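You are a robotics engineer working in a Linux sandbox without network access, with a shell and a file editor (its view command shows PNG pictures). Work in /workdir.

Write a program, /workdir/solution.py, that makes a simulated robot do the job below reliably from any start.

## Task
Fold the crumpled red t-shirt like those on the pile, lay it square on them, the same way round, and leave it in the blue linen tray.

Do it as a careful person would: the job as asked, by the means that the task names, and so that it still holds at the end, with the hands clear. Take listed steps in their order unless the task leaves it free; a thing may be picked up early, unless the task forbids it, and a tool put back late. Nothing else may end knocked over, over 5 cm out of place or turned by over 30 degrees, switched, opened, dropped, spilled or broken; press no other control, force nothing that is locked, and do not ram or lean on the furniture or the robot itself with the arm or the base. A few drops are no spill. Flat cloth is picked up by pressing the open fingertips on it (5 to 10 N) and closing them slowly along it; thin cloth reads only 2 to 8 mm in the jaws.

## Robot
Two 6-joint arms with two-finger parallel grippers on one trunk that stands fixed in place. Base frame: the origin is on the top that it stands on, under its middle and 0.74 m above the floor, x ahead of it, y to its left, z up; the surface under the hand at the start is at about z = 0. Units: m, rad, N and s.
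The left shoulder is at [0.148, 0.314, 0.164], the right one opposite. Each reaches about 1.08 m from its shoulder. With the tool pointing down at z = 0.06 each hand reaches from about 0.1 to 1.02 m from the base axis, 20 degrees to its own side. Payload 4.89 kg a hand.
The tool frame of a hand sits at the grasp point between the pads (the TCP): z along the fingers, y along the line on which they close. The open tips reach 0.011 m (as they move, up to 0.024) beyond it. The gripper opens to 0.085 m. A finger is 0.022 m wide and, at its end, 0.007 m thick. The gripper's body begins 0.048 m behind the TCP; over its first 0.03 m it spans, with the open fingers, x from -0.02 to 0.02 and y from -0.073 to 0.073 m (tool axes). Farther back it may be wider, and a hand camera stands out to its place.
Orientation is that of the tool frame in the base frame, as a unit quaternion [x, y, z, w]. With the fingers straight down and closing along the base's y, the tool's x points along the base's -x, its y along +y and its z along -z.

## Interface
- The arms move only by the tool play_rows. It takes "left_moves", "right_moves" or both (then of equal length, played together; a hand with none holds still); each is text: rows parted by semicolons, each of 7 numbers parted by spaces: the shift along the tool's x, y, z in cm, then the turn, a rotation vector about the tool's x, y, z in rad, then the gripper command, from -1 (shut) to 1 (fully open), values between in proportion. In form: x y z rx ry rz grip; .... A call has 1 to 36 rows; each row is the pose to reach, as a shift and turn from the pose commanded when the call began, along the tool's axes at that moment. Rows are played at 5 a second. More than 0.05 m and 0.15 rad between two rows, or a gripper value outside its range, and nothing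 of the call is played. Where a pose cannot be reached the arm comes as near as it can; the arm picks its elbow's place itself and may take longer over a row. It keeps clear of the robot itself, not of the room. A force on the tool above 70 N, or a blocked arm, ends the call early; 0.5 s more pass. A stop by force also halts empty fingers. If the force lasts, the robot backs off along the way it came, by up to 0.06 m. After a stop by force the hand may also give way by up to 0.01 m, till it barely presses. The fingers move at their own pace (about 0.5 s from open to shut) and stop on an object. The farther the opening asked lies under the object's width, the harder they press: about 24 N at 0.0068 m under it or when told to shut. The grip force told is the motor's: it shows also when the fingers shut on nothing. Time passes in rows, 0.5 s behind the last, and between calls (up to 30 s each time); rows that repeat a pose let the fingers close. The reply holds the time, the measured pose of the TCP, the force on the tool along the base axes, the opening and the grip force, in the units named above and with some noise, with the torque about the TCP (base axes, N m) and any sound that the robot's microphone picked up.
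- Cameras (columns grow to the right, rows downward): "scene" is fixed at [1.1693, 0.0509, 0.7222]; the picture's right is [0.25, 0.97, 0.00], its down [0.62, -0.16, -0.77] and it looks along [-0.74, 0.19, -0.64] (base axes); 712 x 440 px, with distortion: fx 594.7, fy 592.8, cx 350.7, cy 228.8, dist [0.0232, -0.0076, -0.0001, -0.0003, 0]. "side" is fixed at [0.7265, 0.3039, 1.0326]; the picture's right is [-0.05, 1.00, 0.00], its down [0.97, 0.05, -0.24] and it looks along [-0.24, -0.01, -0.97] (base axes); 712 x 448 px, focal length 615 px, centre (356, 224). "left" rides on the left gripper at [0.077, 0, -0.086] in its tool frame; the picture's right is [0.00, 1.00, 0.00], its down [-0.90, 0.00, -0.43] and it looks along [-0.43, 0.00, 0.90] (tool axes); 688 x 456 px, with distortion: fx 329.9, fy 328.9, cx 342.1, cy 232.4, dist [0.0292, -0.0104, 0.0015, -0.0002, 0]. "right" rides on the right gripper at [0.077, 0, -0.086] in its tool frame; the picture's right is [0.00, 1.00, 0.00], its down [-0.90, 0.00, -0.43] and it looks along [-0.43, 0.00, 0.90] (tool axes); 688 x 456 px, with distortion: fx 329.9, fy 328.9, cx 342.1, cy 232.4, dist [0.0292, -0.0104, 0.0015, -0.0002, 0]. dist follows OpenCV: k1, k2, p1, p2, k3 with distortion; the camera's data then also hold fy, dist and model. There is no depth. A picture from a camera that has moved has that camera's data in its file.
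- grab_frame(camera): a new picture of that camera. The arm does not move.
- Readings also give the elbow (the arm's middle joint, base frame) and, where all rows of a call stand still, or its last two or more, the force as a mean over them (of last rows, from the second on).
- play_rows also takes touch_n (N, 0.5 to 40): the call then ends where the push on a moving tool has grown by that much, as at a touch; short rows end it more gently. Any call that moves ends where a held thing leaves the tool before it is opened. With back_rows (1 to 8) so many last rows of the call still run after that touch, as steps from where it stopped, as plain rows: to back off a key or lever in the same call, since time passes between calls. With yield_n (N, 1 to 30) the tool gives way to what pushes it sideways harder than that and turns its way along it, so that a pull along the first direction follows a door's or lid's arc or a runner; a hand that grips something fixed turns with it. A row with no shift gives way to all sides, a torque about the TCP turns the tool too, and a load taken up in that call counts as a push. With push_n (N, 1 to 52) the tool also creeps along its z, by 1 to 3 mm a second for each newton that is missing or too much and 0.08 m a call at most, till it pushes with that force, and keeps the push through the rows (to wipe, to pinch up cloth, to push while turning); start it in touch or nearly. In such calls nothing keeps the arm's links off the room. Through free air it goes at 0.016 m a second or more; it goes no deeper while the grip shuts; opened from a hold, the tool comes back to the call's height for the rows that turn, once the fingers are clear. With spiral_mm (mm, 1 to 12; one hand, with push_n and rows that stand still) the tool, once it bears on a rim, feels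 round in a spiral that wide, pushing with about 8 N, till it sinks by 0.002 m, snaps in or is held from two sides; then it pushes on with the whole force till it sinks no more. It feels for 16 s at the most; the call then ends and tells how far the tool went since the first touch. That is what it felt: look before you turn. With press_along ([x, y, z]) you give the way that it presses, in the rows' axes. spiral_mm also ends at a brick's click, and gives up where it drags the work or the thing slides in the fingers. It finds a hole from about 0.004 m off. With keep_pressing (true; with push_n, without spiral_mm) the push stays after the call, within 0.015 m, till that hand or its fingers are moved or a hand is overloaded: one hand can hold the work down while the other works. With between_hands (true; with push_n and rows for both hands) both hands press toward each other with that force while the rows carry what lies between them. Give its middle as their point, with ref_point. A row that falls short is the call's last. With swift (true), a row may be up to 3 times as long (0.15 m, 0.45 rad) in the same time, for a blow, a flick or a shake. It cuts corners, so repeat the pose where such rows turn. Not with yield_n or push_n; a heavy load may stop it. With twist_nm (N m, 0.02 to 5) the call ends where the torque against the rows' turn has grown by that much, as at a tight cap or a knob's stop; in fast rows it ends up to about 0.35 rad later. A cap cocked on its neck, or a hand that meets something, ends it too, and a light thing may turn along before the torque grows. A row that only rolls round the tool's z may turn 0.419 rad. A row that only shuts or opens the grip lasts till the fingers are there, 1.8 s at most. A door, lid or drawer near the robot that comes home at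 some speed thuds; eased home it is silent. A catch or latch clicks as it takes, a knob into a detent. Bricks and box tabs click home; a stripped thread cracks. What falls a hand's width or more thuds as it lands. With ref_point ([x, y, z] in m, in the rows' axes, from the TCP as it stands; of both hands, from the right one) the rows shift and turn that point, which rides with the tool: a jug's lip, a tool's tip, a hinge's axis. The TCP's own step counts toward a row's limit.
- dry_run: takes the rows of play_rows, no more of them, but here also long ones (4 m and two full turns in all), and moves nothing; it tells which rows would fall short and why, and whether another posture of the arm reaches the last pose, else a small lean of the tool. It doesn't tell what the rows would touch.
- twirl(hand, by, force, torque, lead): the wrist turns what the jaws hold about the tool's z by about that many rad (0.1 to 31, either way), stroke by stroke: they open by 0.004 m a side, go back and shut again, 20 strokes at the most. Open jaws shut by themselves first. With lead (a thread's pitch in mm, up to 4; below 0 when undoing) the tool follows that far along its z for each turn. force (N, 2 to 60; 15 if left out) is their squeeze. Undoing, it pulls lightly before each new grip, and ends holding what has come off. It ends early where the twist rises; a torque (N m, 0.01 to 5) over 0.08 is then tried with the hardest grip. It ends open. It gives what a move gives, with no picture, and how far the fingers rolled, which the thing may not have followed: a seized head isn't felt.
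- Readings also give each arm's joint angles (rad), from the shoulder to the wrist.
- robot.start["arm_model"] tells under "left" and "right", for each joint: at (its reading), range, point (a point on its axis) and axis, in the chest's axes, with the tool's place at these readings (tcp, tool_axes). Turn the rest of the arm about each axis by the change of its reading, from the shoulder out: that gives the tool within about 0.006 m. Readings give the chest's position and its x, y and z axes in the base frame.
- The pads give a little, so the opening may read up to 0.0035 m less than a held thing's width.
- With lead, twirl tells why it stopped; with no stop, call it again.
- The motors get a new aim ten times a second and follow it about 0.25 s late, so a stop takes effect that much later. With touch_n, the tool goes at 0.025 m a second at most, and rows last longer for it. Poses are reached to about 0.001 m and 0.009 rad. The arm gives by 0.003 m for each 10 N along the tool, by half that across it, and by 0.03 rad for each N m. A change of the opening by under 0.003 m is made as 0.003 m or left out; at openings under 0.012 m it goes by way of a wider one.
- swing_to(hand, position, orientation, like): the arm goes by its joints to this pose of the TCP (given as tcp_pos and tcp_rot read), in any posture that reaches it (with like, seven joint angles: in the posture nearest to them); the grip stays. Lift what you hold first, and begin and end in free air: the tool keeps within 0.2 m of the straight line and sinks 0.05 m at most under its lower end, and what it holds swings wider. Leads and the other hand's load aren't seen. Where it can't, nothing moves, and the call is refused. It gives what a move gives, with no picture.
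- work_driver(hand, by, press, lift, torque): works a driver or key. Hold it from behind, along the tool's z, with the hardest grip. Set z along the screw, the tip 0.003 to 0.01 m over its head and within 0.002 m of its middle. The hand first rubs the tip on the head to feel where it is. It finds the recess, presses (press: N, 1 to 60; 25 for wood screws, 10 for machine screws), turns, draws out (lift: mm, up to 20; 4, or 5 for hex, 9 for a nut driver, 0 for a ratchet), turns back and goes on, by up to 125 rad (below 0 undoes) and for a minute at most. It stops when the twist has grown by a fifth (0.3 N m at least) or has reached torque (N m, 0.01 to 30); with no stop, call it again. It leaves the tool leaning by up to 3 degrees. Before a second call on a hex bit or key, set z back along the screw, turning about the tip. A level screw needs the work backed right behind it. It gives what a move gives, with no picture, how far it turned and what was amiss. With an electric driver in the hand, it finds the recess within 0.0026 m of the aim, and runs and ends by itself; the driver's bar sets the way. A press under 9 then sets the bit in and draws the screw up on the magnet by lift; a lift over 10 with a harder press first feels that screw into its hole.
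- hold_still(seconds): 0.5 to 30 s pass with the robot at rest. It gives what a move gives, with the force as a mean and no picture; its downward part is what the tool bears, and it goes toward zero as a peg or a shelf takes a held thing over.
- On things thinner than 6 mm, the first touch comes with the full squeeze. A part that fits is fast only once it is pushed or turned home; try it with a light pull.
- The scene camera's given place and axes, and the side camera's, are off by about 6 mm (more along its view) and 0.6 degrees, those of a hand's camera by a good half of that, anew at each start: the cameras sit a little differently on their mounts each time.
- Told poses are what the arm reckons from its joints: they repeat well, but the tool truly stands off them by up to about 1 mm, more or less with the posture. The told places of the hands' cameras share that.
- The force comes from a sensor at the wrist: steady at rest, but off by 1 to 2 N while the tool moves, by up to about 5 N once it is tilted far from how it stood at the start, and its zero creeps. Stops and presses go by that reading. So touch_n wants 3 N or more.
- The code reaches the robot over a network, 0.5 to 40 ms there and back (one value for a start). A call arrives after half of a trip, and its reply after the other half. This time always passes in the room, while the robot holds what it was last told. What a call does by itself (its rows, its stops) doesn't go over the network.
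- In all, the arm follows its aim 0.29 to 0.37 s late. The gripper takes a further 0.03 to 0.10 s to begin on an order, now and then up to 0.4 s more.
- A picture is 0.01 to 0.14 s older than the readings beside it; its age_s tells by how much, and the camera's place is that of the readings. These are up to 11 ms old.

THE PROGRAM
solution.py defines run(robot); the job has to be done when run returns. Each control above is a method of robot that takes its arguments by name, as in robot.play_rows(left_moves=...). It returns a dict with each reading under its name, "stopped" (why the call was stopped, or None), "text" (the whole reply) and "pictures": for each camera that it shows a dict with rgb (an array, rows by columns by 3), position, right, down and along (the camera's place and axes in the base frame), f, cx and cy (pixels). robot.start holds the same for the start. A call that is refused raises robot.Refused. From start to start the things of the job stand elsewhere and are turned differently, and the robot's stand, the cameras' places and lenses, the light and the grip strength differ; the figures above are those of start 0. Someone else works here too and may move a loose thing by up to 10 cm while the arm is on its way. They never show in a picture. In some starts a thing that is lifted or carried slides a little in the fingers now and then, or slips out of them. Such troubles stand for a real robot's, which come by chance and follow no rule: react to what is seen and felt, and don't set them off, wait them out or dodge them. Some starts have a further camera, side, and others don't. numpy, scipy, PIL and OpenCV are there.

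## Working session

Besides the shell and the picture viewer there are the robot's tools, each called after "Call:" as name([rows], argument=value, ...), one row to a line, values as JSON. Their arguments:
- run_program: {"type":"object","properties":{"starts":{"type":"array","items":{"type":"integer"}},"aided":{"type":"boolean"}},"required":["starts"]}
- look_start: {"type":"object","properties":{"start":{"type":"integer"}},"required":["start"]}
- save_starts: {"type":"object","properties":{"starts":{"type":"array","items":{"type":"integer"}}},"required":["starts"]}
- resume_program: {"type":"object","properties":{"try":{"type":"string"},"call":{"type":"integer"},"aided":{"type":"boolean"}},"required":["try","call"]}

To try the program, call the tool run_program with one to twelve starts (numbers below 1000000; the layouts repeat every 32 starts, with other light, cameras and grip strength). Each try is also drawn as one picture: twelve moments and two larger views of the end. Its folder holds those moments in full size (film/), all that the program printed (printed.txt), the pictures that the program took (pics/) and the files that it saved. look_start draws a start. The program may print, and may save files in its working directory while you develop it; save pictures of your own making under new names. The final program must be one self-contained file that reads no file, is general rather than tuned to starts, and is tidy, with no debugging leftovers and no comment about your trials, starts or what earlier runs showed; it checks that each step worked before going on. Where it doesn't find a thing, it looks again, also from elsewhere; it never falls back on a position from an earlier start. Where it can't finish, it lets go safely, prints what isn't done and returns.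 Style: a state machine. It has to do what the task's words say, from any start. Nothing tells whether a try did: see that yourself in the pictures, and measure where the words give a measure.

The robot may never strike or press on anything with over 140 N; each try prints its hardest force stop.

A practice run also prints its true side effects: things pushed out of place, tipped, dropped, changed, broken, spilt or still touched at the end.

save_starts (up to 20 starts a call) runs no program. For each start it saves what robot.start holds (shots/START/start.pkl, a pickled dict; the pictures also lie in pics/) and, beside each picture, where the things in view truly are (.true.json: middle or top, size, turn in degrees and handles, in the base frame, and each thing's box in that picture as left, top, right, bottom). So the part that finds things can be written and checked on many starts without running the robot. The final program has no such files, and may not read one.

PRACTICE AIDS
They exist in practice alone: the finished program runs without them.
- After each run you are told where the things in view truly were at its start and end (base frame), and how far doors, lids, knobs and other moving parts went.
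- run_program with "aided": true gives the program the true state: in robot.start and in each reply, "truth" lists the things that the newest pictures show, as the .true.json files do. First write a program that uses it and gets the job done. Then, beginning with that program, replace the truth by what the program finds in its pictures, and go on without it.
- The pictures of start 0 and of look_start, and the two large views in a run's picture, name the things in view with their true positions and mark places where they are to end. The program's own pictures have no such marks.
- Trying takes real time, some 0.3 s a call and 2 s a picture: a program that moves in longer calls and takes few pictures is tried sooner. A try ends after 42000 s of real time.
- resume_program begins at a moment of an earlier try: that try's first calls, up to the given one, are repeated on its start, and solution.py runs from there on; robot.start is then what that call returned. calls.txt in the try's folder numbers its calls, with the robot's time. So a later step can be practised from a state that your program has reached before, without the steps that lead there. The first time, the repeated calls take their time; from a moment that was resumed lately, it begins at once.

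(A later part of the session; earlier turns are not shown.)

```bash
cd /workdir; cp -r src src_v1; cat sim/many.sh; sed -n 1,80p sim/go.py | cut -c1-260; sed -n 1,60p sim/cloth.py | cut -c1-220; cat tools/pl.py | cut -c1-240
```

```text
#!/bin/sh
# many.sh "opts" starts...
cd /workdir/sim; o=$1; shift; export OMP_NUM_THREADS=1 OPENBLAS_NUM_THREADS=1
printf '%s\n' "$@" | xargs -P2 -I{} sh -c "python3 go.py {} $o > /tmp/o{} 2>&1"; for s in "$@"; do cut -c1-700 /tmp/o$s; done
import sys,shutil,os,time; from world import *
st=int(sys.argv[1]); opt=eval('dict('+','.join(sys.argv[2:])+')'); d=f'/workdir/sim/out/{st}'; shutil.rmtree(d,ignore_errors=True); os.makedirs(d)
g={}; exec(compile(open('/workdir/devsol.py').read(),'/workdir/devsol.py','exec'),g); g['_Log'].dir=d; g['DEV'].update(opt)
w=World(st,out=1,slip=opt.get('slip',0))
if opt.get('flat'):
    x,y,a,f=opt['flat']; q=np.c_[UV[:,1]-0.34,UV[:,0]*f]@axes(math.radians(a))[:2,:2]; X[:,:2]=q+[x,y]; X[:,2]=0.003; V[:]=0
w.every=opt.get('every',5); t=time.time(); g['run'](w)
w.frames.append(w.top(w.pile,800)); w.save(d+'/film.jpg',6)
print(st,f'{time.time()-t:.0f}s t={w.t:.0f}',w.verdict(),w.notes[:5]); print('  ',' '.join(l.split('STATE')[1].strip() if 'STATE' in l else '['+l.split('TROUBLE')[1].strip()+']' for l in open(d+'/log.txt') if 'STATE' in l or 'TROUBLE' in l))
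import numpy as np, cv2
from scipy.spatial import Delaunay
import jit
HALF=[(0.242,0),(0.242,0.412),(0.29,0.405),(0.355,0.53),(0.2,0.618),(0.073,0.675),(0.04,0.663)]
OUT=np.array(HALF+[(-x,y) for x,y in HALF[::-1]])
def mesh(h=0.023):
    B=[]; key=[]
    for a,b in zip(OUT,np.roll(OUT,-1,0)):
        n=max(1,round(np.linalg.norm(b-a)/h)); key.append(len(B)); B+=[a+(b-a)*k/n for k in range(n)]
    c=(OUT*1000).astype(np.float32); ins=lambda p:cv2.pointPolygonTest(c,(float(p[0]*1000),float(p[1]*1000)),True)/1000
    rg=np.random.default_rng(0); I=[]
    for j,y in enumerate(np.arange(h*0.866,0.7,h*0.866)):
        for x in np.arange(-20,20)*h+(j%2)*h/2:
            if ins((x,y))>0.5*h: I.append(np.array([x,y])+rg.normal(0,h*0.07,2))
    U=np.array(B+I); t=Delaunay(U).simplices
    cr=lambda t:(U[t[:,1],0]-U[t[:,0],0])*(U[t[:,2],1]-U[t[:,0],1])-(U[t[:,1],1]-U[t[:,0],1])*(U[t[:,2],0]-U[t[:,0],0])
    t=t[[ins(U[k].mean(0))>0.002 for k in t]]; f=cr(t)<0; t[f]=t[f][:,::-1]
    return U,t,key,len(B)
UV,tri,KEY,NBND=mesh(); N=len(UV); NT=len(tri)
ed={}
for t in tri:
    for k in range(3): ed.setdefault(tuple(sorted((t[k],t[(k+1)%3]))),[]).append(t[(k+2)%3])
el=list(ed); np.random.default_rng(1).shuffle(el); el=[tuple(e) for e in el]
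f4=lambda *s:np.zeros(s,'f4'); i4=lambda *s:np.zeros(s,'i4')
TR=tri.astype('i4').copy(); E=np.array(el,'i4'); NE=len(E); EL=np.linalg.norm(UV[E[:,0]]-UV[E[:,1]],axis=1).astype('f4')
BI=np.array([[*e,*ed[e]] for e in el if len(ed[e])==2],'i4'); NB=len(BI); BK=f4(NB,4)
for k,q in enumerate(BI):
    w=np.linalg.svd(np.c_[UV[q],np.ones(4)].T)[2][-1]; BK[k]=w/np.linalg.norm(w)
U4=f4(N,4); U4[:,:2]=UV
X=f4(N,4); D=f4(N,4); V=f4(N,4); W=np.ones(N,'f4'); XR=f4(N,4); NRM=f4(N,4)
PIN=-np.ones(N,'i4'); PT=f4(N,4); PV=f4(N,4); FH=f4(3,4); NOC=i4(N)
MC=60000; CAND=i4(MC,5); ACT=i4(MC,4); AW=f4(MC,4); AN=f4(MC,4); CNT=i4(4)
BOX=f4(8,4,4); CYL=f4(4,4); PAR=f4(16)
GS=4096; HEAD=i4(GS); NXT=i4(NE+NT); CEN=f4(NE+NT,4); TMP=f4(4,4)
DT=1/3000; TH=0.005; MARG=0.009; CELL=0.045
PAR[:7]=[0.55,0.5,1.0,2.5,1500,0.003,0.002]   # mu table, mu cloth, drag, normal drag, bending, bend damping
IW,IH=712,456; ZB=f4(IH,IW); ID=i4(IH,IW); BA=f4(IH,IW,4); RT=f4(20000,3,4)
SRC='''
def hsh(x:i,y:i,z:i)->i:
    return (x*73+y*619+z*1931)&4095
def ptri(p:v,a:v,b:v,c:v)->v:
    ab=b-a; ac=c-a; ap=p-a; d1=dot(ab,ap); d2=dot(ac,ap); aa=dot(ab,ab); bb=dot(ac,ac); m=dot(ab,ac)
    if d1<=0 and d2<=0: return vec(1,0,0)
    d3=d1-aa; d4=d2-m
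    if d3>=0 and d4<=d3: return vec(0,1,0)
    vc=d1*d4-d3*d2
    if vc<=0 and d1>=0 and d3<=0: return vec(1-d1/aa,d1/aa,0)
    d5=d1-m; d6=d2-bb
    if d6>=0 and d5<=d6: return vec(0,0,1)
    vb=d5*d2-d1*d6
    if vb<=0 and d2>=0 and d6<=0: return vec(1-d2/bb,0,d2/bb)
    va=d3*d6-d5*d4
    if va<=0 and d4>=d3 and d5>=d6:
        w=(d4-d3)/(d4-d3+d5-d6+1e-20); return vec(0,1-w,w)
    s=1/(va+vb+vc+1e-30)
    return vec(va*s,vb*s,vc*s)
def pseg(a:v,b:v,c:v,d:v)->v:
    u=b-a; w=d-c; r=a-c; A=dot(u,u); B=dot(u,w); Cc=dot(w,w); e=dot(u,r); f=dot(w,r); den=A*Cc-B*B
    s=min(1.0,max(0.0,(B*f-e*Cc)/(den+1e-14))); t=min(1.0,max(0.0,(B*s+f)/Cc)); s=min(1.0,max(0.0,(B*t-e)/A))
    return vec(1-s,s,t-1,-t)
import sys; sys.path.insert(0,'/workdir/tools'); from replay import *; from rooms import *
g=load(); ims=[]
for st in map(int,sys.argv[1:]):
    j=restore(g,f'/workdir/runs/007_start{st}/s008_pull_out.pkl',st)[0] if st in(22,1,0,13) else job_for(g,st); docks=[j.home.moved([0,-s]) for s in np.arange(0,0.4,0.02)]; j.dock=next((d for d in docks if g['drape_effort'](d)<1),docks[-1])
    for nm,c in [('A hemL',{'left':('hem',-1),'right':('sleeve',-1)}),('A hemR',{'right':('hem',-1),'left':('sleeve',-1)}),('B hemL',{'left':('hem',1),'right':('sleeve',1)}),('B hemR',{'right':('hem',1),'left':('sleeve',1)}),('hem',{'left':
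        L=g['flat_layout'](c); f=g['placements'](L,j.room,j.folding_goal); col=(0,0,200)
        if not f: f=g['placements'](L,j.room,j.open_goal); col=(200,0,200)
        im=draw(g,j,f'{st} {nm} '+(f'{f[0][0]:.1f}' if f else '-'))
        cv2.polylines(im,[px(j.dock.world(g['box'](g['TRAY_HALF'])))],True,(200,120,60),1)
        if f:
            F=f[0][1]; cv2.polylines(im,[px(F.world(g['OUTLINE']))],True,col,2)
            for h,cc in(('left',(0,200,0)),('right',(0,140,255))):
                e=L.ends[h]; cv2.arrowedLine(im,tuple(map(int,px(F.world(e-g['unit'](L.way)*(L.depth+0.05))))),tuple(map(int,px(F.world(e)))),cc,1)
        ims.append(cv2.resize(im,None,fx=0.88,fy=0.88,interpolation=cv2.INTER_AREA))
show(ims,6)
```

```bash
cd /workdir && ls && wc -l src/*.py && cat src/a_arms.py
```

```text
build.sh
devsol.py
exp
final.py
pics
real.sh
runs
shots
sim
solution.py
src
src_v1
start0
tools
view
  415 src/a_arms.py
  336 src/b_eyes.py
  704 src/c_job.py
  104 src/dev.py
 1559 total
"""Fold the crumpled red t-shirt and lay it square on the pile in the linen tray.

The shirt is spread by holding it at two corners and drawing it over the table until it lies flat
on its face. One side is folded in and the hem is brought up to the shoulders. Lifted by the folded
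side, it is then let down on the pile in a zigzag that tucks the other side under. Every state
begins with a look, and whatever goes wrong leads back to spreading.
"""
import copy
import itertools
import math
from collections import namedtuple

import cv2
import numpy as np
from scipy.optimize import minimize
from scipy.spatial.transform import Rotation

PI = math.pi


class Trouble(Exception):
    """A step did not do what it should."""


class NoWay(Trouble):
    """The arms cannot make a move."""


# ---------------------------------------------------------------- plane geometry

def unit(angle):
    return np.stack([np.cos(angle), np.sin(angle)], -1)


def bearing(vector):
    return np.arctan2(vector[..., 1], vector[..., 0])


def length(vector):
    return np.linalg.norm(vector, axis=-1)


def wrap(angle, middle=0.0):
    return (angle - middle + PI) % (2 * PI) - PI + middle


class Frame:
    """A place and heading on the table, or an array of them."""

    def __init__(self, origin, angle):
        self.origin, self.angle = np.asarray(origin, float), angle
        self.x, self.y = unit(angle), unit(angle + PI / 2)

    def world(self, points):
        points = np.asarray(points, float)
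        return self.origin + points[..., :1] * self.x + points[..., 1:2] * self.y

    def local(self, points):
        offset = np.asarray(points, float)[..., :2] - self.origin
        return np.stack([(offset * self.x).sum(-1), (offset * self.y).sum(-1)], -1)

    def moved(self, shift):
        return Frame(self.world(shift), self.angle)


def outside_box(points, half):
    """Signed distance from a box that is centred on the origin."""
    excess = np.abs(points) - half
    return length(np.maximum(excess, 0)) + np.minimum(excess.max(-1), 0)


# ---------------------------------------------------------------- the things of the job

TRAY_HALF = np.array([0.195, 0.16])
TRAY_RIM = 0.009
PILE_HALF = np.array([0.186, 0.143])
PILE_TOP = 0.043
COUNTER_TOP, CLUTTER_TOP = 0.125, 0.4


def off_robot(points):
    """How far points on the table are from the feet of the robot's mast and arms."""
    return np.min([length(points) - 0.05] + [length(points - base[:2]) - 0.08 for base in BASES.values()], 0)


class Room:
    """What the arms have to keep clear of. The tray's x points away from the collars."""

    def __init__(self, cameras):
        self.cameras = np.array(cameras).reshape(-1, 3)
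        self.table = self.table_half = self.tray = None
        self.slack = 0.0

    def for_pushing(self):
        """The same room for a hand that has to touch the tray and come close to the counter."""
        room = copy.copy(self)
        room.tray, room.slack = None, 0.035
        return room

    def on_table(self, points):
        return -outside_box(self.table.local(points), self.table_half)

    def off_tray(self, points):
        return outside_box(self.tray.local(points), TRAY_HALF)

    def off_counter(self, points):
        """How far points are from the table's left edge, where a counter adjoins."""
        return self.table_half[1] - self.table.local(points)[..., 1]

    def free(self, points):
        """How far points lie inside the bare part of the table."""
        return np.min([self.on_table(points), self.off_tray(points), off_robot(points)], 0)

    def clearance(self, centres, radii):
        x, y, z = np.moveaxis(centres, -1, 0)
        gaps = [z, np.hypot(x + 0.1 * z, y) - 0.045]
        gaps += [length(centres - camera) - 0.07 for camera in self.cameras]
        if self.tray is not None:
            gaps.append(np.hypot(np.maximum(self.off_tray(centres) + 0.012, 0), np.maximum(z - PILE_TOP, 0)))
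        if self.table is not None:
            beside = self.off_counter(centres)
            gaps += [np.maximum(beside + self.slack, z - COUNTER_TOP), np.maximum(beside + 0.08, z - CLUTTER_TOP)]
        return np.min(gaps, 0) - radii


# ---------------------------------------------------------------- the arms

HANDS = ("left", "right")
OTHER = {"left": "right", "right": "left"}
BASES = {"left": np.array([0.06, 0.42, 0.164]), "right": np.array([0.06, -0.42, 0.164])}
UP = np.array([0.0, 0.0, 1.0])
DOWN = Rotation.from_quat([0, 1, 0, 0])
FINGERTIP = 0.022
OPEN, AJAR, SHUT = 1.0, 0.0, -1.0

# A pose is the fingertips' place, the hand's heading, its lean along and across that, and the grip.
YAW, PITCH, ROLL, GRIP = 3, 4, 5, 6
ANY_LEAN = np.array([lean for lean in itertools.product(np.arange(-4, 5) * 0.3, repeat=2)
                     if math.hypot(*lean) < 1.3])
BOTH_TIPS_DOWN = np.array([(pitch, 0.0) for pitch in np.arange(-5, 6) * 0.2])

Aim = namedtuple("Aim", "point yaw grip leans", defaults=[ANY_LEAN])
Step = namedtuple("Step", "speed aims pause", defaults=[0.0])
Leg = namedtuple("Leg", "poses seconds")

GRIPPER = np.array([[0, 0, -0.07], [0, 0.045, -0.05], [0, -0.045, -0.05], [0.077, 0, -0.09],
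                    [0, 0.02, -0.005], [0, -0.02, -0.005]])
RADII = np.repeat([0.075, 0.06, 0.065, 0.048, 0.046, 0.035, 0.028, 0.016], [2, 6, 2, 10, 6, 1, 3, 2])
MOVING = slice(5, -2)


def attitude(poses):
    zero = np.zeros(len(poses))
    turn = Rotation.from_rotvec(np.c_[zero, zero, poses[:, YAW]])
    return turn * Rotation.from_rotvec(np.c_[poses[:, ROLL], -poses[:, PITCH], zero]) * DOWN


def arm_shape(hand, poses):
    """Centres of the spheres that cover the arm, and its leeway at each of its limits (1 is ample)."""
    axes = attitude(poses).as_matrix()
    along, base, inward = axes[:, :, 2], BASES[hand], 1 if hand == "right" else -1
    tcp = poses[:, :3] - FINGERTIP * along - base
    wrist = tcp - 0.242 * along
    radius = np.maximum(length(wrist[:, :2]), 0.134)
    azimuth = bearing(wrist) - inward * np.arcsin(0.1333 / radius)
    ahead = np.c_[unit(azimuth), 0 * azimuth]
    normal = np.cross(UP, ahead)
    link = np.cross(along, normal)
    spread = length(link)
    link /= spread[:, None] + 1e-9
    offset = inward * normal
    forearm = wrist - 0.0997 * link - 0.1333 * offset
    span = length(forearm)
    bend = np.arccos(np.clip((span ** 2 - 0.425 ** 2 - 0.3922 ** 2) / (2 * 0.425 * 0.3922), -1, 1))
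    lift = (np.arctan2((forearm * ahead).sum(1), forearm[:, 2])
            - np.arctan2(0.3922 * np.sin(bend), 0.425 + 0.3922 * np.cos(bend)))
    elbow = 0.425 * (np.sin(lift)[:, None] * ahead + np.cos(lift)[:, None] * UP)
    roll = wrap(np.arctan2((axes[:, :, 1] * link).sum(1), -(axes[:, :, 0] * link).sum(1)), azimuth - poses[:, YAW])
    links = [(0 * offset - 0.1 * UP, 0 * offset, 2), (0.138 * offset, elbow + 0.138 * offset, 6),
             (elbow + 0.07 * offset, elbow, 2), (0.85 * elbow + 0.15 * forearm, forearm, 7),
             (forearm + 0.045 * offset, forearm + 0.133 * offset, 3), (wrist - 0.05 * link, wrist, 2),
             (wrist + 0.04 * along, wrist + 0.15 * along, 4)]
    centres = [np.linspace(start, end, count, axis=1) for start, end, count in links]
    centres.append(tcp[:, None] + GRIPPER @ axes.transpose(0, 2, 1))
    centres = np.concatenate(centres, 1)
    itself = length(centres[:, -10:, None] - centres[:, None, :6]) - RADII[-10:, None] - RADII[:6]
    leeway = [(0.808 - span) / 0.04, (span - 0.2) / 0.06, (radius - 0.235) / 0.04, (spread - 0.3) / 0.2,
              (2.9 - np.abs(roll)) / 0.4, (itself.min((1, 2)) - 0.03) / 0.04]
    return centres + base, np.stack(leeway, 1)


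def arm_gaps(left, right):
    """The least gap between every one of some shapes of the left arm and of the right one."""
    a, b = (shapes.reshape(-1, 3).astype(np.float32) for shapes in (left, right))
    distance = np.sqrt(np.maximum((a * a).sum(1)[:, None] + (b * b).sum(1) - 2 * a @ b.T, 0))
    distance = distance.reshape(len(left), len(RADII), len(right), len(RADII))
    return ((distance - RADII.astype(np.float32)).min(3) - RADII[:, None]).min(1)


def strain(leeway):
    return np.where(leeway < 0, np.inf, 2 * np.clip(1 - leeway, 0, 1) ** 2)


def cheapest(costs, changes):
    """Dynamic programming over a chain of choices; changes holds one matrix for each axis of a cost."""
    totals = [costs[0]]
    for cost, change in zip(costs[1:], changes):
        total = totals[-1]
        for matrix in change:
            total = (total[..., None] + matrix.reshape(len(matrix), *[1] * (total.ndim - 1), -1)).min(0)
        totals.append(total + cost)
    picks = [np.unravel_index(totals[-1].argmin(), totals[-1].shape)]
    for total, change in zip(totals[-2::-1], changes[::-1]):
        total = total + sum(np.ix_(*[matrix[:, k] for matrix, k in zip(change, picks[-1])]))
        picks.append(np.unravel_index(total.argmin(), total.shape))
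    return totals[-1].min(), picks[::-1]


class Course:
    """The leans open to one hand along a chain of aims."""

    def __init__(self, hand, aims, room, extra):
        poses = [np.c_[np.tile([*aim.point, aim.yaw], (len(aim.leans), 1)), aim.leans,
                       np.full(len(aim.leans), aim.grip)] for aim in aims]
        stacked = np.vstack(poses)
        shapes, leeway = arm_shape(hand, stacked)
        gap = room.clearance(shapes[:, MOVING], RADII[MOVING]).min(1)
        cost = strain(leeway).sum(1) + 0.3 * strain(gap / 0.015) + 0.5 * length(stacked[:, PITCH:GRIP]) ** 2
        cost[0] = extra
        cuts = np.cumsum([len(p) for p in poses])[:-1]
        keep = [np.isfinite(c) for c in np.split(cost, cuts)]
        self.cost = np.inf
        if all(k.any() for k in keep):
            self.poses, self.shapes, self.costs = ([part[k] for part, k in zip(np.split(whole, cuts), keep)]
                                                   for whole in (stacked, shapes, cost))
            self.changes = [0.25 * length(a[:, None, PITCH:GRIP] - b[:, PITCH:GRIP]) ** 2
                            / (length(a[0, :3] - b[0, :3]) + 0.003) for a, b in zip(self.poses, self.poses[1:])]
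            self.cost = cheapest(self.costs, [[c] for c in self.changes])[0]


class Arms:
    """Plans and plays moves of both hands."""

    def __init__(self, robot, room):
        self.robot, self.room = robot, room
        self.pose, self.holding = {}, set()
        self.read(robot.start)

    def read(self, reply):
        self.reply = reply
        for hand in HANDS:
            turn = Rotation.from_quat(reply[hand + "_tcp_rot"])
            point = np.array(reply[hand + "_tcp_pos"]) + turn.apply(FINGERTIP * UP)
            _, _, z, w = (turn * DOWN.inv()).as_quat()
            last = self.pose.get(hand, [0, 0, 0, bearing(point - BASES[hand]), 0, 0, OPEN])
            yaw = wrap(2 * math.atan2(z, w), last[YAW])
            roll, pitch, _ = (Rotation.from_rotvec(-yaw * UP) * turn * DOWN.inv()).as_rotvec()
            self.pose[hand] = np.array([*point, yaw, -pitch, roll, last[GRIP]])

    def point(self, hand):
        return self.pose[hand][:3].copy()

    def gap(self, hand):
        return self.reply[hand + "_finger_gap"]

    def backward(self, hand, distance):
        return attitude(self.pose[hand][None]).apply(-distance * UP)[0]

    def here(self, hand, shift=(0, 0, 0), grip=None):
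        pose = self.pose[hand]
        return Aim(pose[:3] + shift, pose[YAW], pose[GRIP] if grip is None else grip, pose[None, PITCH:GRIP])

    def plan(self, *legs, twists=(0.0,), period=PI, loose=(), room=None):
        """Chooses the leans for legs of steps and returns the cost and the legs to follow.

        A hand that holds nothing, or is named as loose, may have one of the twists and any number of
        periods added to its yaws. The others keep the twist that they have toward their first aim.
        """
        steps = [step for leg in legs for step in leg]
        ends = {}
        for hand in HANDS:
            pose = self.pose[hand]
            ends[hand] = [Aim(pose[:3], pose[YAW], pose[GRIP], pose[None, PITCH:GRIP])]
            for step in steps:
                ends[hand].append(step.aims.get(hand, ends[hand][-1]))
        counts = [max(math.ceil(max(length(np.subtract(aims[k + 1].point, aims[k].point)) / 0.14,
                                    3 if k == 0 else abs(aims[k + 1].yaw - aims[k].yaw) / 0.6, 1))
                      for aims in ends.values()) for k in range(len(steps))]
        bound = self.holding - set(loose)
        options = [self.courses(hand, ends[hand], counts, twists, period, hand in bound, room or self.room)
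                   for hand in HANDS]
        best = (np.inf,)
        for left, right in sorted(itertools.product(*options), key=lambda pair: pair[0].cost + pair[1].cost)[:12]:
            if left.cost + right.cost > best[0] - 1:
                break
            costs = [a[:, None] + b + 2 * strain((arm_gaps(p, q) - 0.01) / 0.05) if k else a[:, None] + b
                     for k, (a, b, p, q) in enumerate(zip(left.costs, right.costs, left.shapes, right.shapes))]
            cost, picks = cheapest(costs, list(zip(left.changes, right.changes)))
            if cost < best[0]:
                best = cost, np.array([[p[i], q[j]] for p, q, (i, j) in zip(left.poses, right.poses, picks)])
        if len(best) == 1:
            raise NoWay("the arms cannot make the move")
        return best[0], self.timed(best[1], legs, counts)

    @staticmethod
    def courses(hand, ends, counts, twists, period, bound, room):
        moved = [aim is not ends[0] for aim in ends]
        if not any(moved):
            turns = [(0.0, 0.0)]
        else:
            first = ends[moved.index(True)]
            if bound:
                turns = [(ends[0].yaw - first.yaw, 0.0)]
            else:
                middle = bearing(np.asarray(first.point) - BASES[hand])
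                turns = [(twist + k * period, 2 * abs(twist) + 0.3 * abs(first.yaw + twist + k * period - ends[0].yaw))
                         for twist in twists for k in range(-4, 5)
                         if abs(first.yaw + twist + k * period - middle) < 3.2]
        found = []
        for turn, extra in turns:
            turned = [aim._replace(yaw=aim.yaw + turn * flag) for aim, flag in zip(ends, moved)]
            chain = turned[:1]
            for a, b, count in zip(turned, turned[1:], counts):
                far = length(np.subtract(a.point, b.point)) > 0.06 or abs(a.yaw - b.yaw) > 0.3
                for share in np.arange(1, count) / count:
                    point, yaw = (np.multiply(p, 1 - share) + np.multiply(q, share) for p, q in zip(a[:2], b[:2]))
                    chain.append(Aim(point, yaw, b.grip, np.vstack([ANY_LEAN] * int(far) + [a.leans[:1], b.leans])))
                chain.append(b)
            found.append(Course(hand, chain, room, extra))
        return [course for course in found if course.cost < np.inf]

    @staticmethod
    def timed(nodes, legs, counts):
        done, counts, result = 0, iter(counts), []
        for leg in legs:
            poses, seconds = [nodes[done]], [0.0]
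            for step in leg:
                for _ in range(next(counts)):
                    done += 1
                    change = nodes[done] - poses[-1]
                    turn = length(change[:, YAW:GRIP]).max()
                    seconds.append(max(length(change[:, :3]).max() / step.speed, turn / 1.4, 0.01))
                    poses.append(nodes[done])
                if step.pause:
                    poses.append(poses[-1])
                    seconds.append(step.pause)
            result.append(Leg(np.array(poses), np.cumsum(seconds)))
        return result

    def follow(self, leg, **options):
        count = math.ceil(leg.seconds[-1] / 0.2)
        times = np.arange(1, count + 1) / count * leg.seconds[-1]
        nodes = np.array([[self.pose[hand] for hand in HANDS], *leg.poses[1:]]).reshape(len(leg.poses), -1)
        rows = np.array([np.interp(times, leg.seconds, column) for column in nodes.T]).T.reshape(count, 2, -1)
        shapes = [arm_shape(hand, rows[:, k])[0] for k, hand in enumerate(HANDS)]
        if np.diag(arm_gaps(*shapes)).min() < -0.005:
            raise NoWay("the arms would meet")
        for first in range(0, count, 36):
            stopped = self.play({hand: rows[first:first + 36, k] for k, hand in enumerate(HANDS)}, **options)
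            if stopped:
                return stopped
        if max(length(self.point(hand) - rows[-1, k, :3]) for k, hand in enumerate(HANDS)) > 0.02:
            raise Trouble("an arm fell short")
        return None

    def go(self, *steps, **options):
        self.follow(self.plan(steps, **options)[1][0])

    def play(self, rows, **options):
        """Plays rows of poses for some hands; returns why a touch ended them, if one did."""
        for hand, poses in rows.items():
            poses = np.vstack([self.pose[hand], poses])
            turns = attitude(poses)
            tcp = poses[:, :3] - turns.apply(FINGERTIP * UP)
            back = turns[0].inv()
            table = np.c_[100 * back.apply(tcp - tcp[0]), (back * turns).as_rotvec(), poses[:, GRIP].clip(-1, 1)]
            options[hand + "_moves"] = "; ".join(" ".join(f"{v:.4f}" for v in row) for row in table[1:])
            if length(np.diff(tcp, axis=0)).max() > 0.049 or (turns[:-1].inv() * turns[1:]).magnitude().max() > 0.145:
                options["swift"] = True
        try:
            reply = self.robot.play_rows(**options)
        except self.robot.Refused as refusal:
            raise NoWay(f"a move was refused: {refusal}") from refusal
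        for hand, poses in rows.items():
            self.pose[hand] = poses[-1]
        self.read(reply)
        lost = {hand for hand in self.holding if self.gap(hand) < 0.0012}
        self.holding -= lost
        if lost:
            raise Trouble("the cloth slipped out of the " + " and the ".join(sorted(lost)) + " hand")
        if reply["stopped"] and ("touch_n" not in options or "limit" in reply["stopped"]):
            raise Trouble(reply["stopped"])
        return reply["stopped"]

    def still(self, hands, grips, rises=0.0):
        """Rows that work the fingers and at most raise the hands a little."""
        rows = {hand: np.tile(self.pose[hand], (len(grips), 1)) for hand in hands}
        for poses in rows.values():
            poses[:, GRIP] = grips
            poses[:, 2] += rises
        return rows

    def pinch(self, hands):
        """Presses the open fingertips on the cloth and closes them."""
        grip = self.pose[hands[0]][GRIP]
        self.play(self.still(hands, [grip] * 3 + [SHUT]), push_n=7)
        caught = {hand for hand in hands if self.gap(hand) > 0.0014}
        self.holding |= caught
        if len(caught) < len(hands):
            raise Trouble("a pinch caught no cloth")

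    def release(self, hands=HANDS, rise=0.11):
        """Opens the fingers and raises them clear."""
        self.holding -= set(hands)
        self.play(self.still(hands, [AJAR] * 5, rise * np.array([0, 0.04, 0.27, 0.64, 1])))
```

```bash
cd /workdir && cat src/b_eyes.py
```

```text
# ---------------------------------------------------------------- seeing

CELL = 0.0025
CORNER = np.array([-0.4, -0.85])
GRID = CORNER + CELL * np.stack(np.meshgrid(np.arange(620), np.arange(760), indexing="ij"), -1).astype(np.float32)
FINGER = np.array([[x, y, z] for x in (-0.017, 0.017)
                   for y, z in [(0.038, 0.016), (0.06, 0.016), (0.03, -0.05), (0.09, -0.025), (0.09, -0.05)]])


def project(picture, points):
    offset = points - np.float32(picture["position"])
    x, y, depth = (offset @ np.float32(picture[axis]) for axis in ("right", "down", "along"))
    x, y = x / np.maximum(depth, 1e-3), y / np.maximum(depth, 1e-3)
    k1, k2, p1, p2, k3 = np.float32(picture.get("dist", [0] * 5))
    r2 = np.minimum(x * x + y * y, 3)
    gain = 1 + r2 * (k1 + r2 * (k2 + r2 * k3))
    x, y = (x * gain + np.clip(2 * p1 * x * y + p2 * (r2 + 2 * x * x), -0.1, 0.1),
            y * gain + np.clip(2 * p2 * x * y + p1 * (r2 + 2 * y * y), -0.1, 0.1))
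    return np.stack([picture["f"] * x + picture["cx"], picture.get("fy", picture["f"]) * y + picture["cy"]], -1), depth


def sample(image, points, blank=0):
    """Values of a map of the table at points."""
    cells = ((np.asarray(points) - CORNER) / CELL).astype(np.float32)
    rows = cells.reshape(-1, cells.shape[-2] if cells.ndim > 1 else 1, 2)
    values = cv2.remap(image.astype(np.float32, copy=False), rows[..., 1], rows[..., 0], cv2.INTER_LINEAR,
                       borderValue=blank)
    return values.reshape(cells.shape[:-1])


def disc(radius):
    size = 2 * round(radius / CELL) + 1
    return cv2.getStructuringElement(cv2.MORPH_ELLIPSE, (size, size))


def morph(mask, operation, radius):
    return cv2.morphologyEx(mask.astype(np.uint8), operation, disc(radius)) > 0


def distance_to(mask):
    return cv2.distanceTransform((~mask).astype(np.uint8), cv2.DIST_L2, 5) * CELL


def signed_distance(outline):
    """A map of how far inside an outline each place is."""
    mask = np.zeros(GRID.shape[:2], np.uint8)
    cv2.fillPoly(mask, [((outline - CORNER) / CELL)[:, ::-1].round().astype(np.int32)], 1)
    return distance_to(mask == 0) - distance_to(mask > 0)


def largest(mask):
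    """The largest patch of a mask, with its holes filled."""
    patch = np.zeros(mask.shape, np.uint8)
    rings, _ = cv2.findContours(mask.astype(np.uint8), cv2.RETR_EXTERNAL, cv2.CHAIN_APPROX_NONE)
    if rings:
        cv2.drawContours(patch, [max(rings, key=cv2.contourArea)], 0, 1, -1)
    return patch > 0


def area(mask):
    return mask.sum() * CELL ** 2


def box(half):
    return np.array([[1, 1], [-1, 1], [-1, -1], [1, -1]]) * half


def inner_points(outline, step):
    """A lattice of points that fills an outline."""
    low, high = outline.min(0), outline.max(0)
    counts = np.ceil((high - low) / step)
    axes = [a + (np.arange(n) + 0.5) / n * (b - a) for a, b, n in zip(low, high, counts)]
    ring = outline.astype(np.float32)
    return np.array([p for p in itertools.product(*axes) if cv2.pointPolygonTest(ring, p, False) > 0])


def rim_points(outline, step):
    """Points all along an outline."""
    return np.vstack([np.linspace(a, b, math.ceil(length(b - a) / step), endpoint=False)
                      for a, b in zip(outline, np.roll(outline, -1, 0))])


def cover_points(outline):
    return np.vstack([inner_points(outline, 0.07), rim_points(outline, 0.05)])


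def fit(points, evidence, guesses, blur=0.006):
    """The frame, at or near one of the guesses, in which the points gather the most evidence."""
    coarse, fine = (cv2.GaussianBlur(evidence.astype(np.float32), (0, 0), width / CELL) for width in (0.02, blur))

    def descend(image, start, reach):
        return minimize(lambda p: -sample(image, Frame(p[:2], p[2]).world(points)).mean(), start, method="Nelder-Mead",
                        options=dict(initial_simplex=start + reach * np.diag([1, 1, 3, 0])[:, :3],
                                     xatol=reach / 30, fatol=1, maxfev=150))

    rough = sorted((descend(coarse, np.r_[g.origin, g.angle], 0.04) for g in guesses), key=lambda r: r.fun)
    best = min((descend(fine, r.x, 0.012) for r in rough[:3]), key=lambda r: r.fun)
    return Frame(best.x[:2], best.x[2])


class View:
    """A hand camera's picture in colours relative to the table's, and the part that the robot leaves clear."""

    def __init__(self, picture, hand, arms):
        self.picture = picture
        rgb = cv2.GaussianBlur(picture["rgb"].astype(np.float32), (0, 0), 0.7)
        clear = np.ones(rgb.shape[:2], np.uint8)
        for arm in HANDS:
            spheres = arm_shape(arm, arms.pose[arm][None])[0][0][:-10 if arm == hand else None]
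            pixels, depth = project(picture, spheres)
            for (u, v), z, radius in zip(pixels, depth, RADII):
                if z > 0.07:
                    stretch = math.hypot(picture["f"], u - picture["cx"], v - picture["cy"])
                    if stretch < 2.2 * picture["f"]:
                        cv2.circle(clear, (int(u), int(v)), int(stretch * (radius + 0.012) / z), 0, -1)
        turn = attitude(arms.pose[hand][None])[0]
        for side in (1, -1):
            corners = arms.point(hand) + turn.apply(FINGER * [1, side, 1] - FINGERTIP * UP)
            cv2.fillConvexPoly(clear, cv2.convexHull(project(picture, corners)[0].astype(np.int32)), 0)
        pixels = rgb[clear > 0][::7]
        low, high = np.percentile(pixels.min(1), [80, 95])
        white = pixels[(pixels.min(1) >= low) & (pixels.min(1) <= high)].mean(0)
        self.layers = np.dstack([rgb / white, clear]).astype(np.float32)

    def from_above(self, height):
        pixels, depth = project(self.picture, np.dstack([GRID, np.full(GRID.shape[:2], height, np.float32)]))
        layers = cv2.remap(self.layers, pixels.astype(np.float32), None, cv2.INTER_LINEAR)
        return layers[..., :3], (layers[..., 3] > 0.99) & (depth > 0.05)


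class Plan:
    """What some views show of a level plane, as maps."""

    def __init__(self, views, height):
        shape = GRID.shape[:2]
        self.seen, self.blue, self.yellow, unlike = (np.zeros(shape, bool) for _ in range(4))
        self.light = np.zeros(shape, np.float32)
        for view in views:
            colour, clear = view.from_above(height)
            r, g, b = np.moveaxis(colour, -1, 0)
            self.seen |= clear
            self.blue |= clear & (b - r > 0.35 * b + 0.03) & (b > 1.2 * g)
            yellow = clear & (r - b > 0.4 * r + 0.1) & (g > 0.68 * r)
            self.yellow |= yellow
            unlike |= clear & ~yellow & (r - (g + b) / 2 < 0.22 * r + 0.015)
            self.light = np.maximum(self.light, colour.min(-1) * clear)
        self.red = morph(self.seen & ~unlike, cv2.MORPH_OPEN, 0.003)
        self.yellow = morph(self.yellow, cv2.MORPH_OPEN, 0.005)


def find_tray(views):
    """The tray's frame: blue along its rim, red inside and nothing of either around it."""
    plan = Plan(views, TRAY_RIM)
    rim = plan.blue & (distance_to(plan.red) < 0.04) & (distance_to(plan.light > 0.6) < 0.04)
    patch = largest(morph(rim, cv2.MORPH_DILATE, 0.04)) & rim
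    if area(patch) < 0.003:
        raise Trouble("the tray is not in sight")
    pile = largest(plan.red & (distance_to(patch) < 0.18))
    evidence = 2.0 * plan.blue + 0.3 * plan.red - (plan.seen & ~plan.blue & ~pile)
    guesses = [Frame(GRID[mask].mean(0), angle) for mask in (patch, pile) for angle in np.arange(4) * PI / 4]
    tray = fit(inner_points(box(TRAY_HALF), 0.008), evidence, guesses, 0.004)
    return tray, sample(plan.seen, tray.world(inner_points(box(TRAY_HALF + 0.02), 0.02))).mean()


def find_pile(views, tray):
    """The frame of the pile's top shirt, whose x points away from the collar."""
    plan = Plan(views, PILE_TOP)
    top = largest(plan.red & (outside_box(tray.local(GRID), TRAY_HALF) < 0.02))
    points = inner_points(PILE_OUTLINE, 0.006)
    return fit(points, 2.0 * top - plan.seen, [tray, Frame(tray.origin, tray.angle + PI)], 0.004)


def find_table(views, tray):
    """The table's frame and half size, from the straight lines where its pale top ends."""
    plan = Plan(views, 0.0)
    light = cv2.GaussianBlur(plan.light, (0, 0), 1.5)
    slope = np.dstack(np.gradient(light))
    plain = morph(plan.seen & ~plan.red & ~plan.blue, cv2.MORPH_ERODE, 0.012)
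    edge = plain & (length(slope) > 0.022) & (light > 0.5) & (outside_box(tray.local(GRID), TRAY_HALF) > 0.005)
    points, outward, weight = GRID[edge], bearing(-slope[edge]), length(slope[edge])
    pale = GRID[largest(morph(light > 0.65, cv2.MORPH_OPEN, 0.02))]
    best = (-1,)
    for angle in tray.angle + np.arange(-0.3, 0.3, 0.01):
        score, limits = 0, []
        for normal in angle + np.arange(4) * PI / 2:
            facing = np.abs(wrap(outward - normal)) < 0.35
            least = max(tray.origin @ unit(normal) + 0.14, *(base[:2] @ unit(normal) + 0.04 for base in BASES.values()))
            votes, bins = np.histogram(points[facing] @ unit(normal), np.arange(least, 1.2, 0.004),
                                       weights=weight[facing])
            votes = np.convolve(votes, [1, 2, 1], "same")
            score += votes.max()
            limits.append(bins[votes.argmax()] + 0.002 if votes.max() > 15 else None)
        best = max(best, (score, angle, limits))
    _, angle, limits = best
    far, left, near, right = (limit or np.percentile(pale @ unit(angle + k * PI / 2), 99.5)
                              for k, limit in enumerate(limits))
    return Frame([0, 0], angle).moved([(far - near) / 2, (left - right) / 2]), np.array([far + near, left + right]) / 2


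# The flat shirt: x from the hem toward the collar, y to the left of that.
HALF_OUTLINE = np.array([(0, 0.242), (0.412, 0.242), (0.405, 0.29), (0.53, 0.355), (0.618, 0.2), (0.675, 0.073),
                         (0.662, 0.03)])
OUTLINE = np.vstack([HALF_OUTLINE, HALF_OUTLINE[::-1] * [1, -1]])
BODY = inner_points(OUTLINE, 0.01)
COVER = cover_points(OUTLINE)
INSIDE = signed_distance(OUTLINE)
SHIRT_LENGTH = OUTLINE[:, 0].max()
PILE_OUTLINE = np.vstack([box(PILE_HALF)[[3, 0]],
                          [(-0.148, 0.143), (-0.186, 0.073), (-0.173, 0), (-0.186, -0.073), (-0.148, -0.143)]])
# The hem's corners and the sleeves' tips, by kind and side: the place and the way that it points.
CORNERS = {(kind, side): (np.array([x, side * y]), side * way) for side in (1, -1)
           for kind, x, y, way in [("hem", 0.0, 0.242, 0.75 * PI), ("sleeve", 0.53, 0.355, 0.45 * PI)]}
PRINT = np.array([0.488, 0.0])
INSET = 0.02
HOLDS = [place - INSET * unit(bearing(place - BODY.mean(0))) for place in rim_points(OUTLINE, 0.035)]


def grasp_place(corner):
    place, way = CORNERS[corner]
    return place - INSET * unit(way)


class Cloth:
    """The loose shirt as it lies on the table."""

    def __init__(self, views, room):
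        plan = Plan(views, 0.006)
        self.bare = (room.on_table(GRID) > 0.005) & (room.off_tray(GRID) > 0.01)
        self.known = plan.seen & self.bare
        red = morph(plan.red & (room.on_table(GRID) > -0.02) & (room.off_tray(GRID) > 0.01), cv2.MORPH_CLOSE, 0.003)
        self.mask = largest(red)
        self.area = area(self.mask)
        if self.area < 0.004:
            raise Trouble("the shirt is not in sight")
        self.print = plan.yellow & self.mask
        self.face_up = area(self.print) > 0.001
        self.centre = GRID[self.mask].mean(0)
        self.clear = self.known & ~self.mask
        self.hidden = area(morph(self.mask, cv2.MORPH_DILATE, 0.01) & self.bare & ~plan.seen)
        rim = self.mask & ~morph(self.mask, cv2.MORPH_ERODE, CELL) & (distance_to(self.clear) < 0.006)
        self.rim = GRID[rim].astype(float)
        self.evidence = 1.0 * self.mask - self.clear

    def match(self, outline, angles):
        """The frame in which an outline covers the cloth best, and their intersection over union."""
        points = inner_points(outline, 0.01)
        middle = points.mean(0)
        frame = fit(points - middle, self.evidence, [Frame(self.centre, angle) for angle in angles]).moved(-middle)
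        size = cv2.contourArea(outline.astype(np.float32))
        both, bare = (sample(mask, frame.world(points)).mean() * size for mask in (self.mask, self.clear))
        return frame, both / (area(self.mask & self.known) + bare)

    def shortfall(self, frame, points):
        """How far the cloth stays from the farthest of some points that it should cover."""
        places = frame.world(points)
        return (sample(distance_to(self.mask), places) * (sample(self.known, places) > 0.5)).max()

    def doubled(self, ends):
        """Fits a shirt that is doubled along a line near the ends that it was held by.

        Returns the intersection over union and that line's frame, on the flat shirt and on the table.
        """
        line = Frame(ends.mean(0), bearing(ends[1] - ends[0]))
        line = Frame(line.origin, line.angle + PI * (line.local(self.centre)[1] < 0))
        points = GRID[::5, ::5][(self.mask | self.clear & (distance_to(self.mask) < 0.2))[::5, ::5]]
        mask = sample(self.mask, points) > 0.5

        def frames(held, change):
            return (Frame(held.world([0, change[0]]), held.angle + change[1]),
                    Frame(line.world(change[2:4]), line.angle + change[4]))

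        def misfit(change, held):
            held, fold = frames(held, change)
            local = fold.local(points)
            depth = np.maximum(*(sample(INSIDE, held.world(local * [1, flip]), -1) for flip in (1, -1)))
            cover = np.clip(0.5 + np.minimum(depth, local[:, 1]) / 0.03, 0, 1)
            return 3 * np.sum((change * [1, 0.3, 1, 0.5, 0.3]) ** 2) - cover[mask].sum() / (mask.sum() + cover[~mask].sum())

        start, span = np.array([0, 0, 0, -0.03, 0]), min(length(ends[1] - ends[0]), 0.75)
        holds = [Frame((p + q) / 2, bearing(q - p)) for p, q in itertools.permutations(HOLDS, 2)
                 if p[1] > 0 and abs(length(q - p) - span) < 0.035]
        simplex = start + np.diag([0.03, 0.08, 0.03, 0.03, 0.08, 0])[:, :5]
        fits = [(minimize(misfit, start, (held,), "Nelder-Mead", options=dict(initial_simplex=simplex, maxfev=150)), held)
                for held in sorted(holds, key=lambda held: misfit(start, held))[:8]]
        if not fits:
            return 0, None, None
        best, held = min(fits, key=lambda pair: pair[0].fun)
        return (-best.fun, *frames(held, best.x))

    def as_laid(self, ends):
        """Places for the fingers on the corners that lie open after the shirt was laid down doubled."""
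        likeness, held, fold = self.doubled(ends)
        if likeness < 0.78:
            return {}
        mirror = int(np.sign(held.local(PRINT)[1]))
        grasps = {}
        for (kind, side), (place, way) in CORNERS.items():
            x, y = held.local(place)
            point = fold.world([x, abs(y)])
            if length(ends - point).min() < 0.1:
                end = ends[length(ends - point).argmin()]
                grasps[kind, side * mirror] = self.grasp_near(end, bearing(end - ends.mean(0)), 0.09)
            elif sample(INSIDE, held.world([x, -y]), -1) < -0.01:
                grasps[kind, side * mirror] = self.grasp_near(point, fold.angle + np.sign(y) * (way - held.angle))
        return grasps

    def grasp_near(self, place, way, radius=0.06):
        """A place for the fingers just inside the cloth's point that sticks out that way near a place."""
        near = self.rim[length(self.rim - place) < radius]
        if not len(near):
            return None
        tip = near[((near - place) @ unit(way) - 0.25 * length(near - place)).argmax()]
        inward = GRID[self.mask & (length(GRID - tip) < 0.04)].mean(0) - tip
        return tip + INSET * inward / length(inward)

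    def tips(self):
        """Points of the outline with the way that they point, those that stick out the most first."""
        core = morph(self.mask, cv2.MORPH_OPEN, 0.0225)
        height = sample(distance_to(core if core.any() else self.mask) * (distance_to(self.print) > 0.06), self.rim)
        found = []
        for k in np.argsort(-height):
            if all(length(self.rim[k] - place) > 0.06 for place, _ in found):
                inward = GRID[self.mask & (length(GRID - self.rim[k]) < 0.04)].mean(0) - self.rim[k]
                found.append((self.rim[k], bearing(-inward)))
            if len(found) == 6:
                break
        return found

    def edge(self, frame, start, way):
        """How far the cloth goes from a point of a frame along a direction of it, over a strip some centimetres wide."""
        along = np.arange(0, 0.5, CELL / 2)
        across = np.array([-way[1], way[0]]) * np.linspace(-0.015, 0.015, 5)[:, None, None]
        inside = sample(self.mask, frame.world(np.add(start, along[:, None] * way + across))) > 0.5
        return np.median(along[inside.argmin(1)])
```

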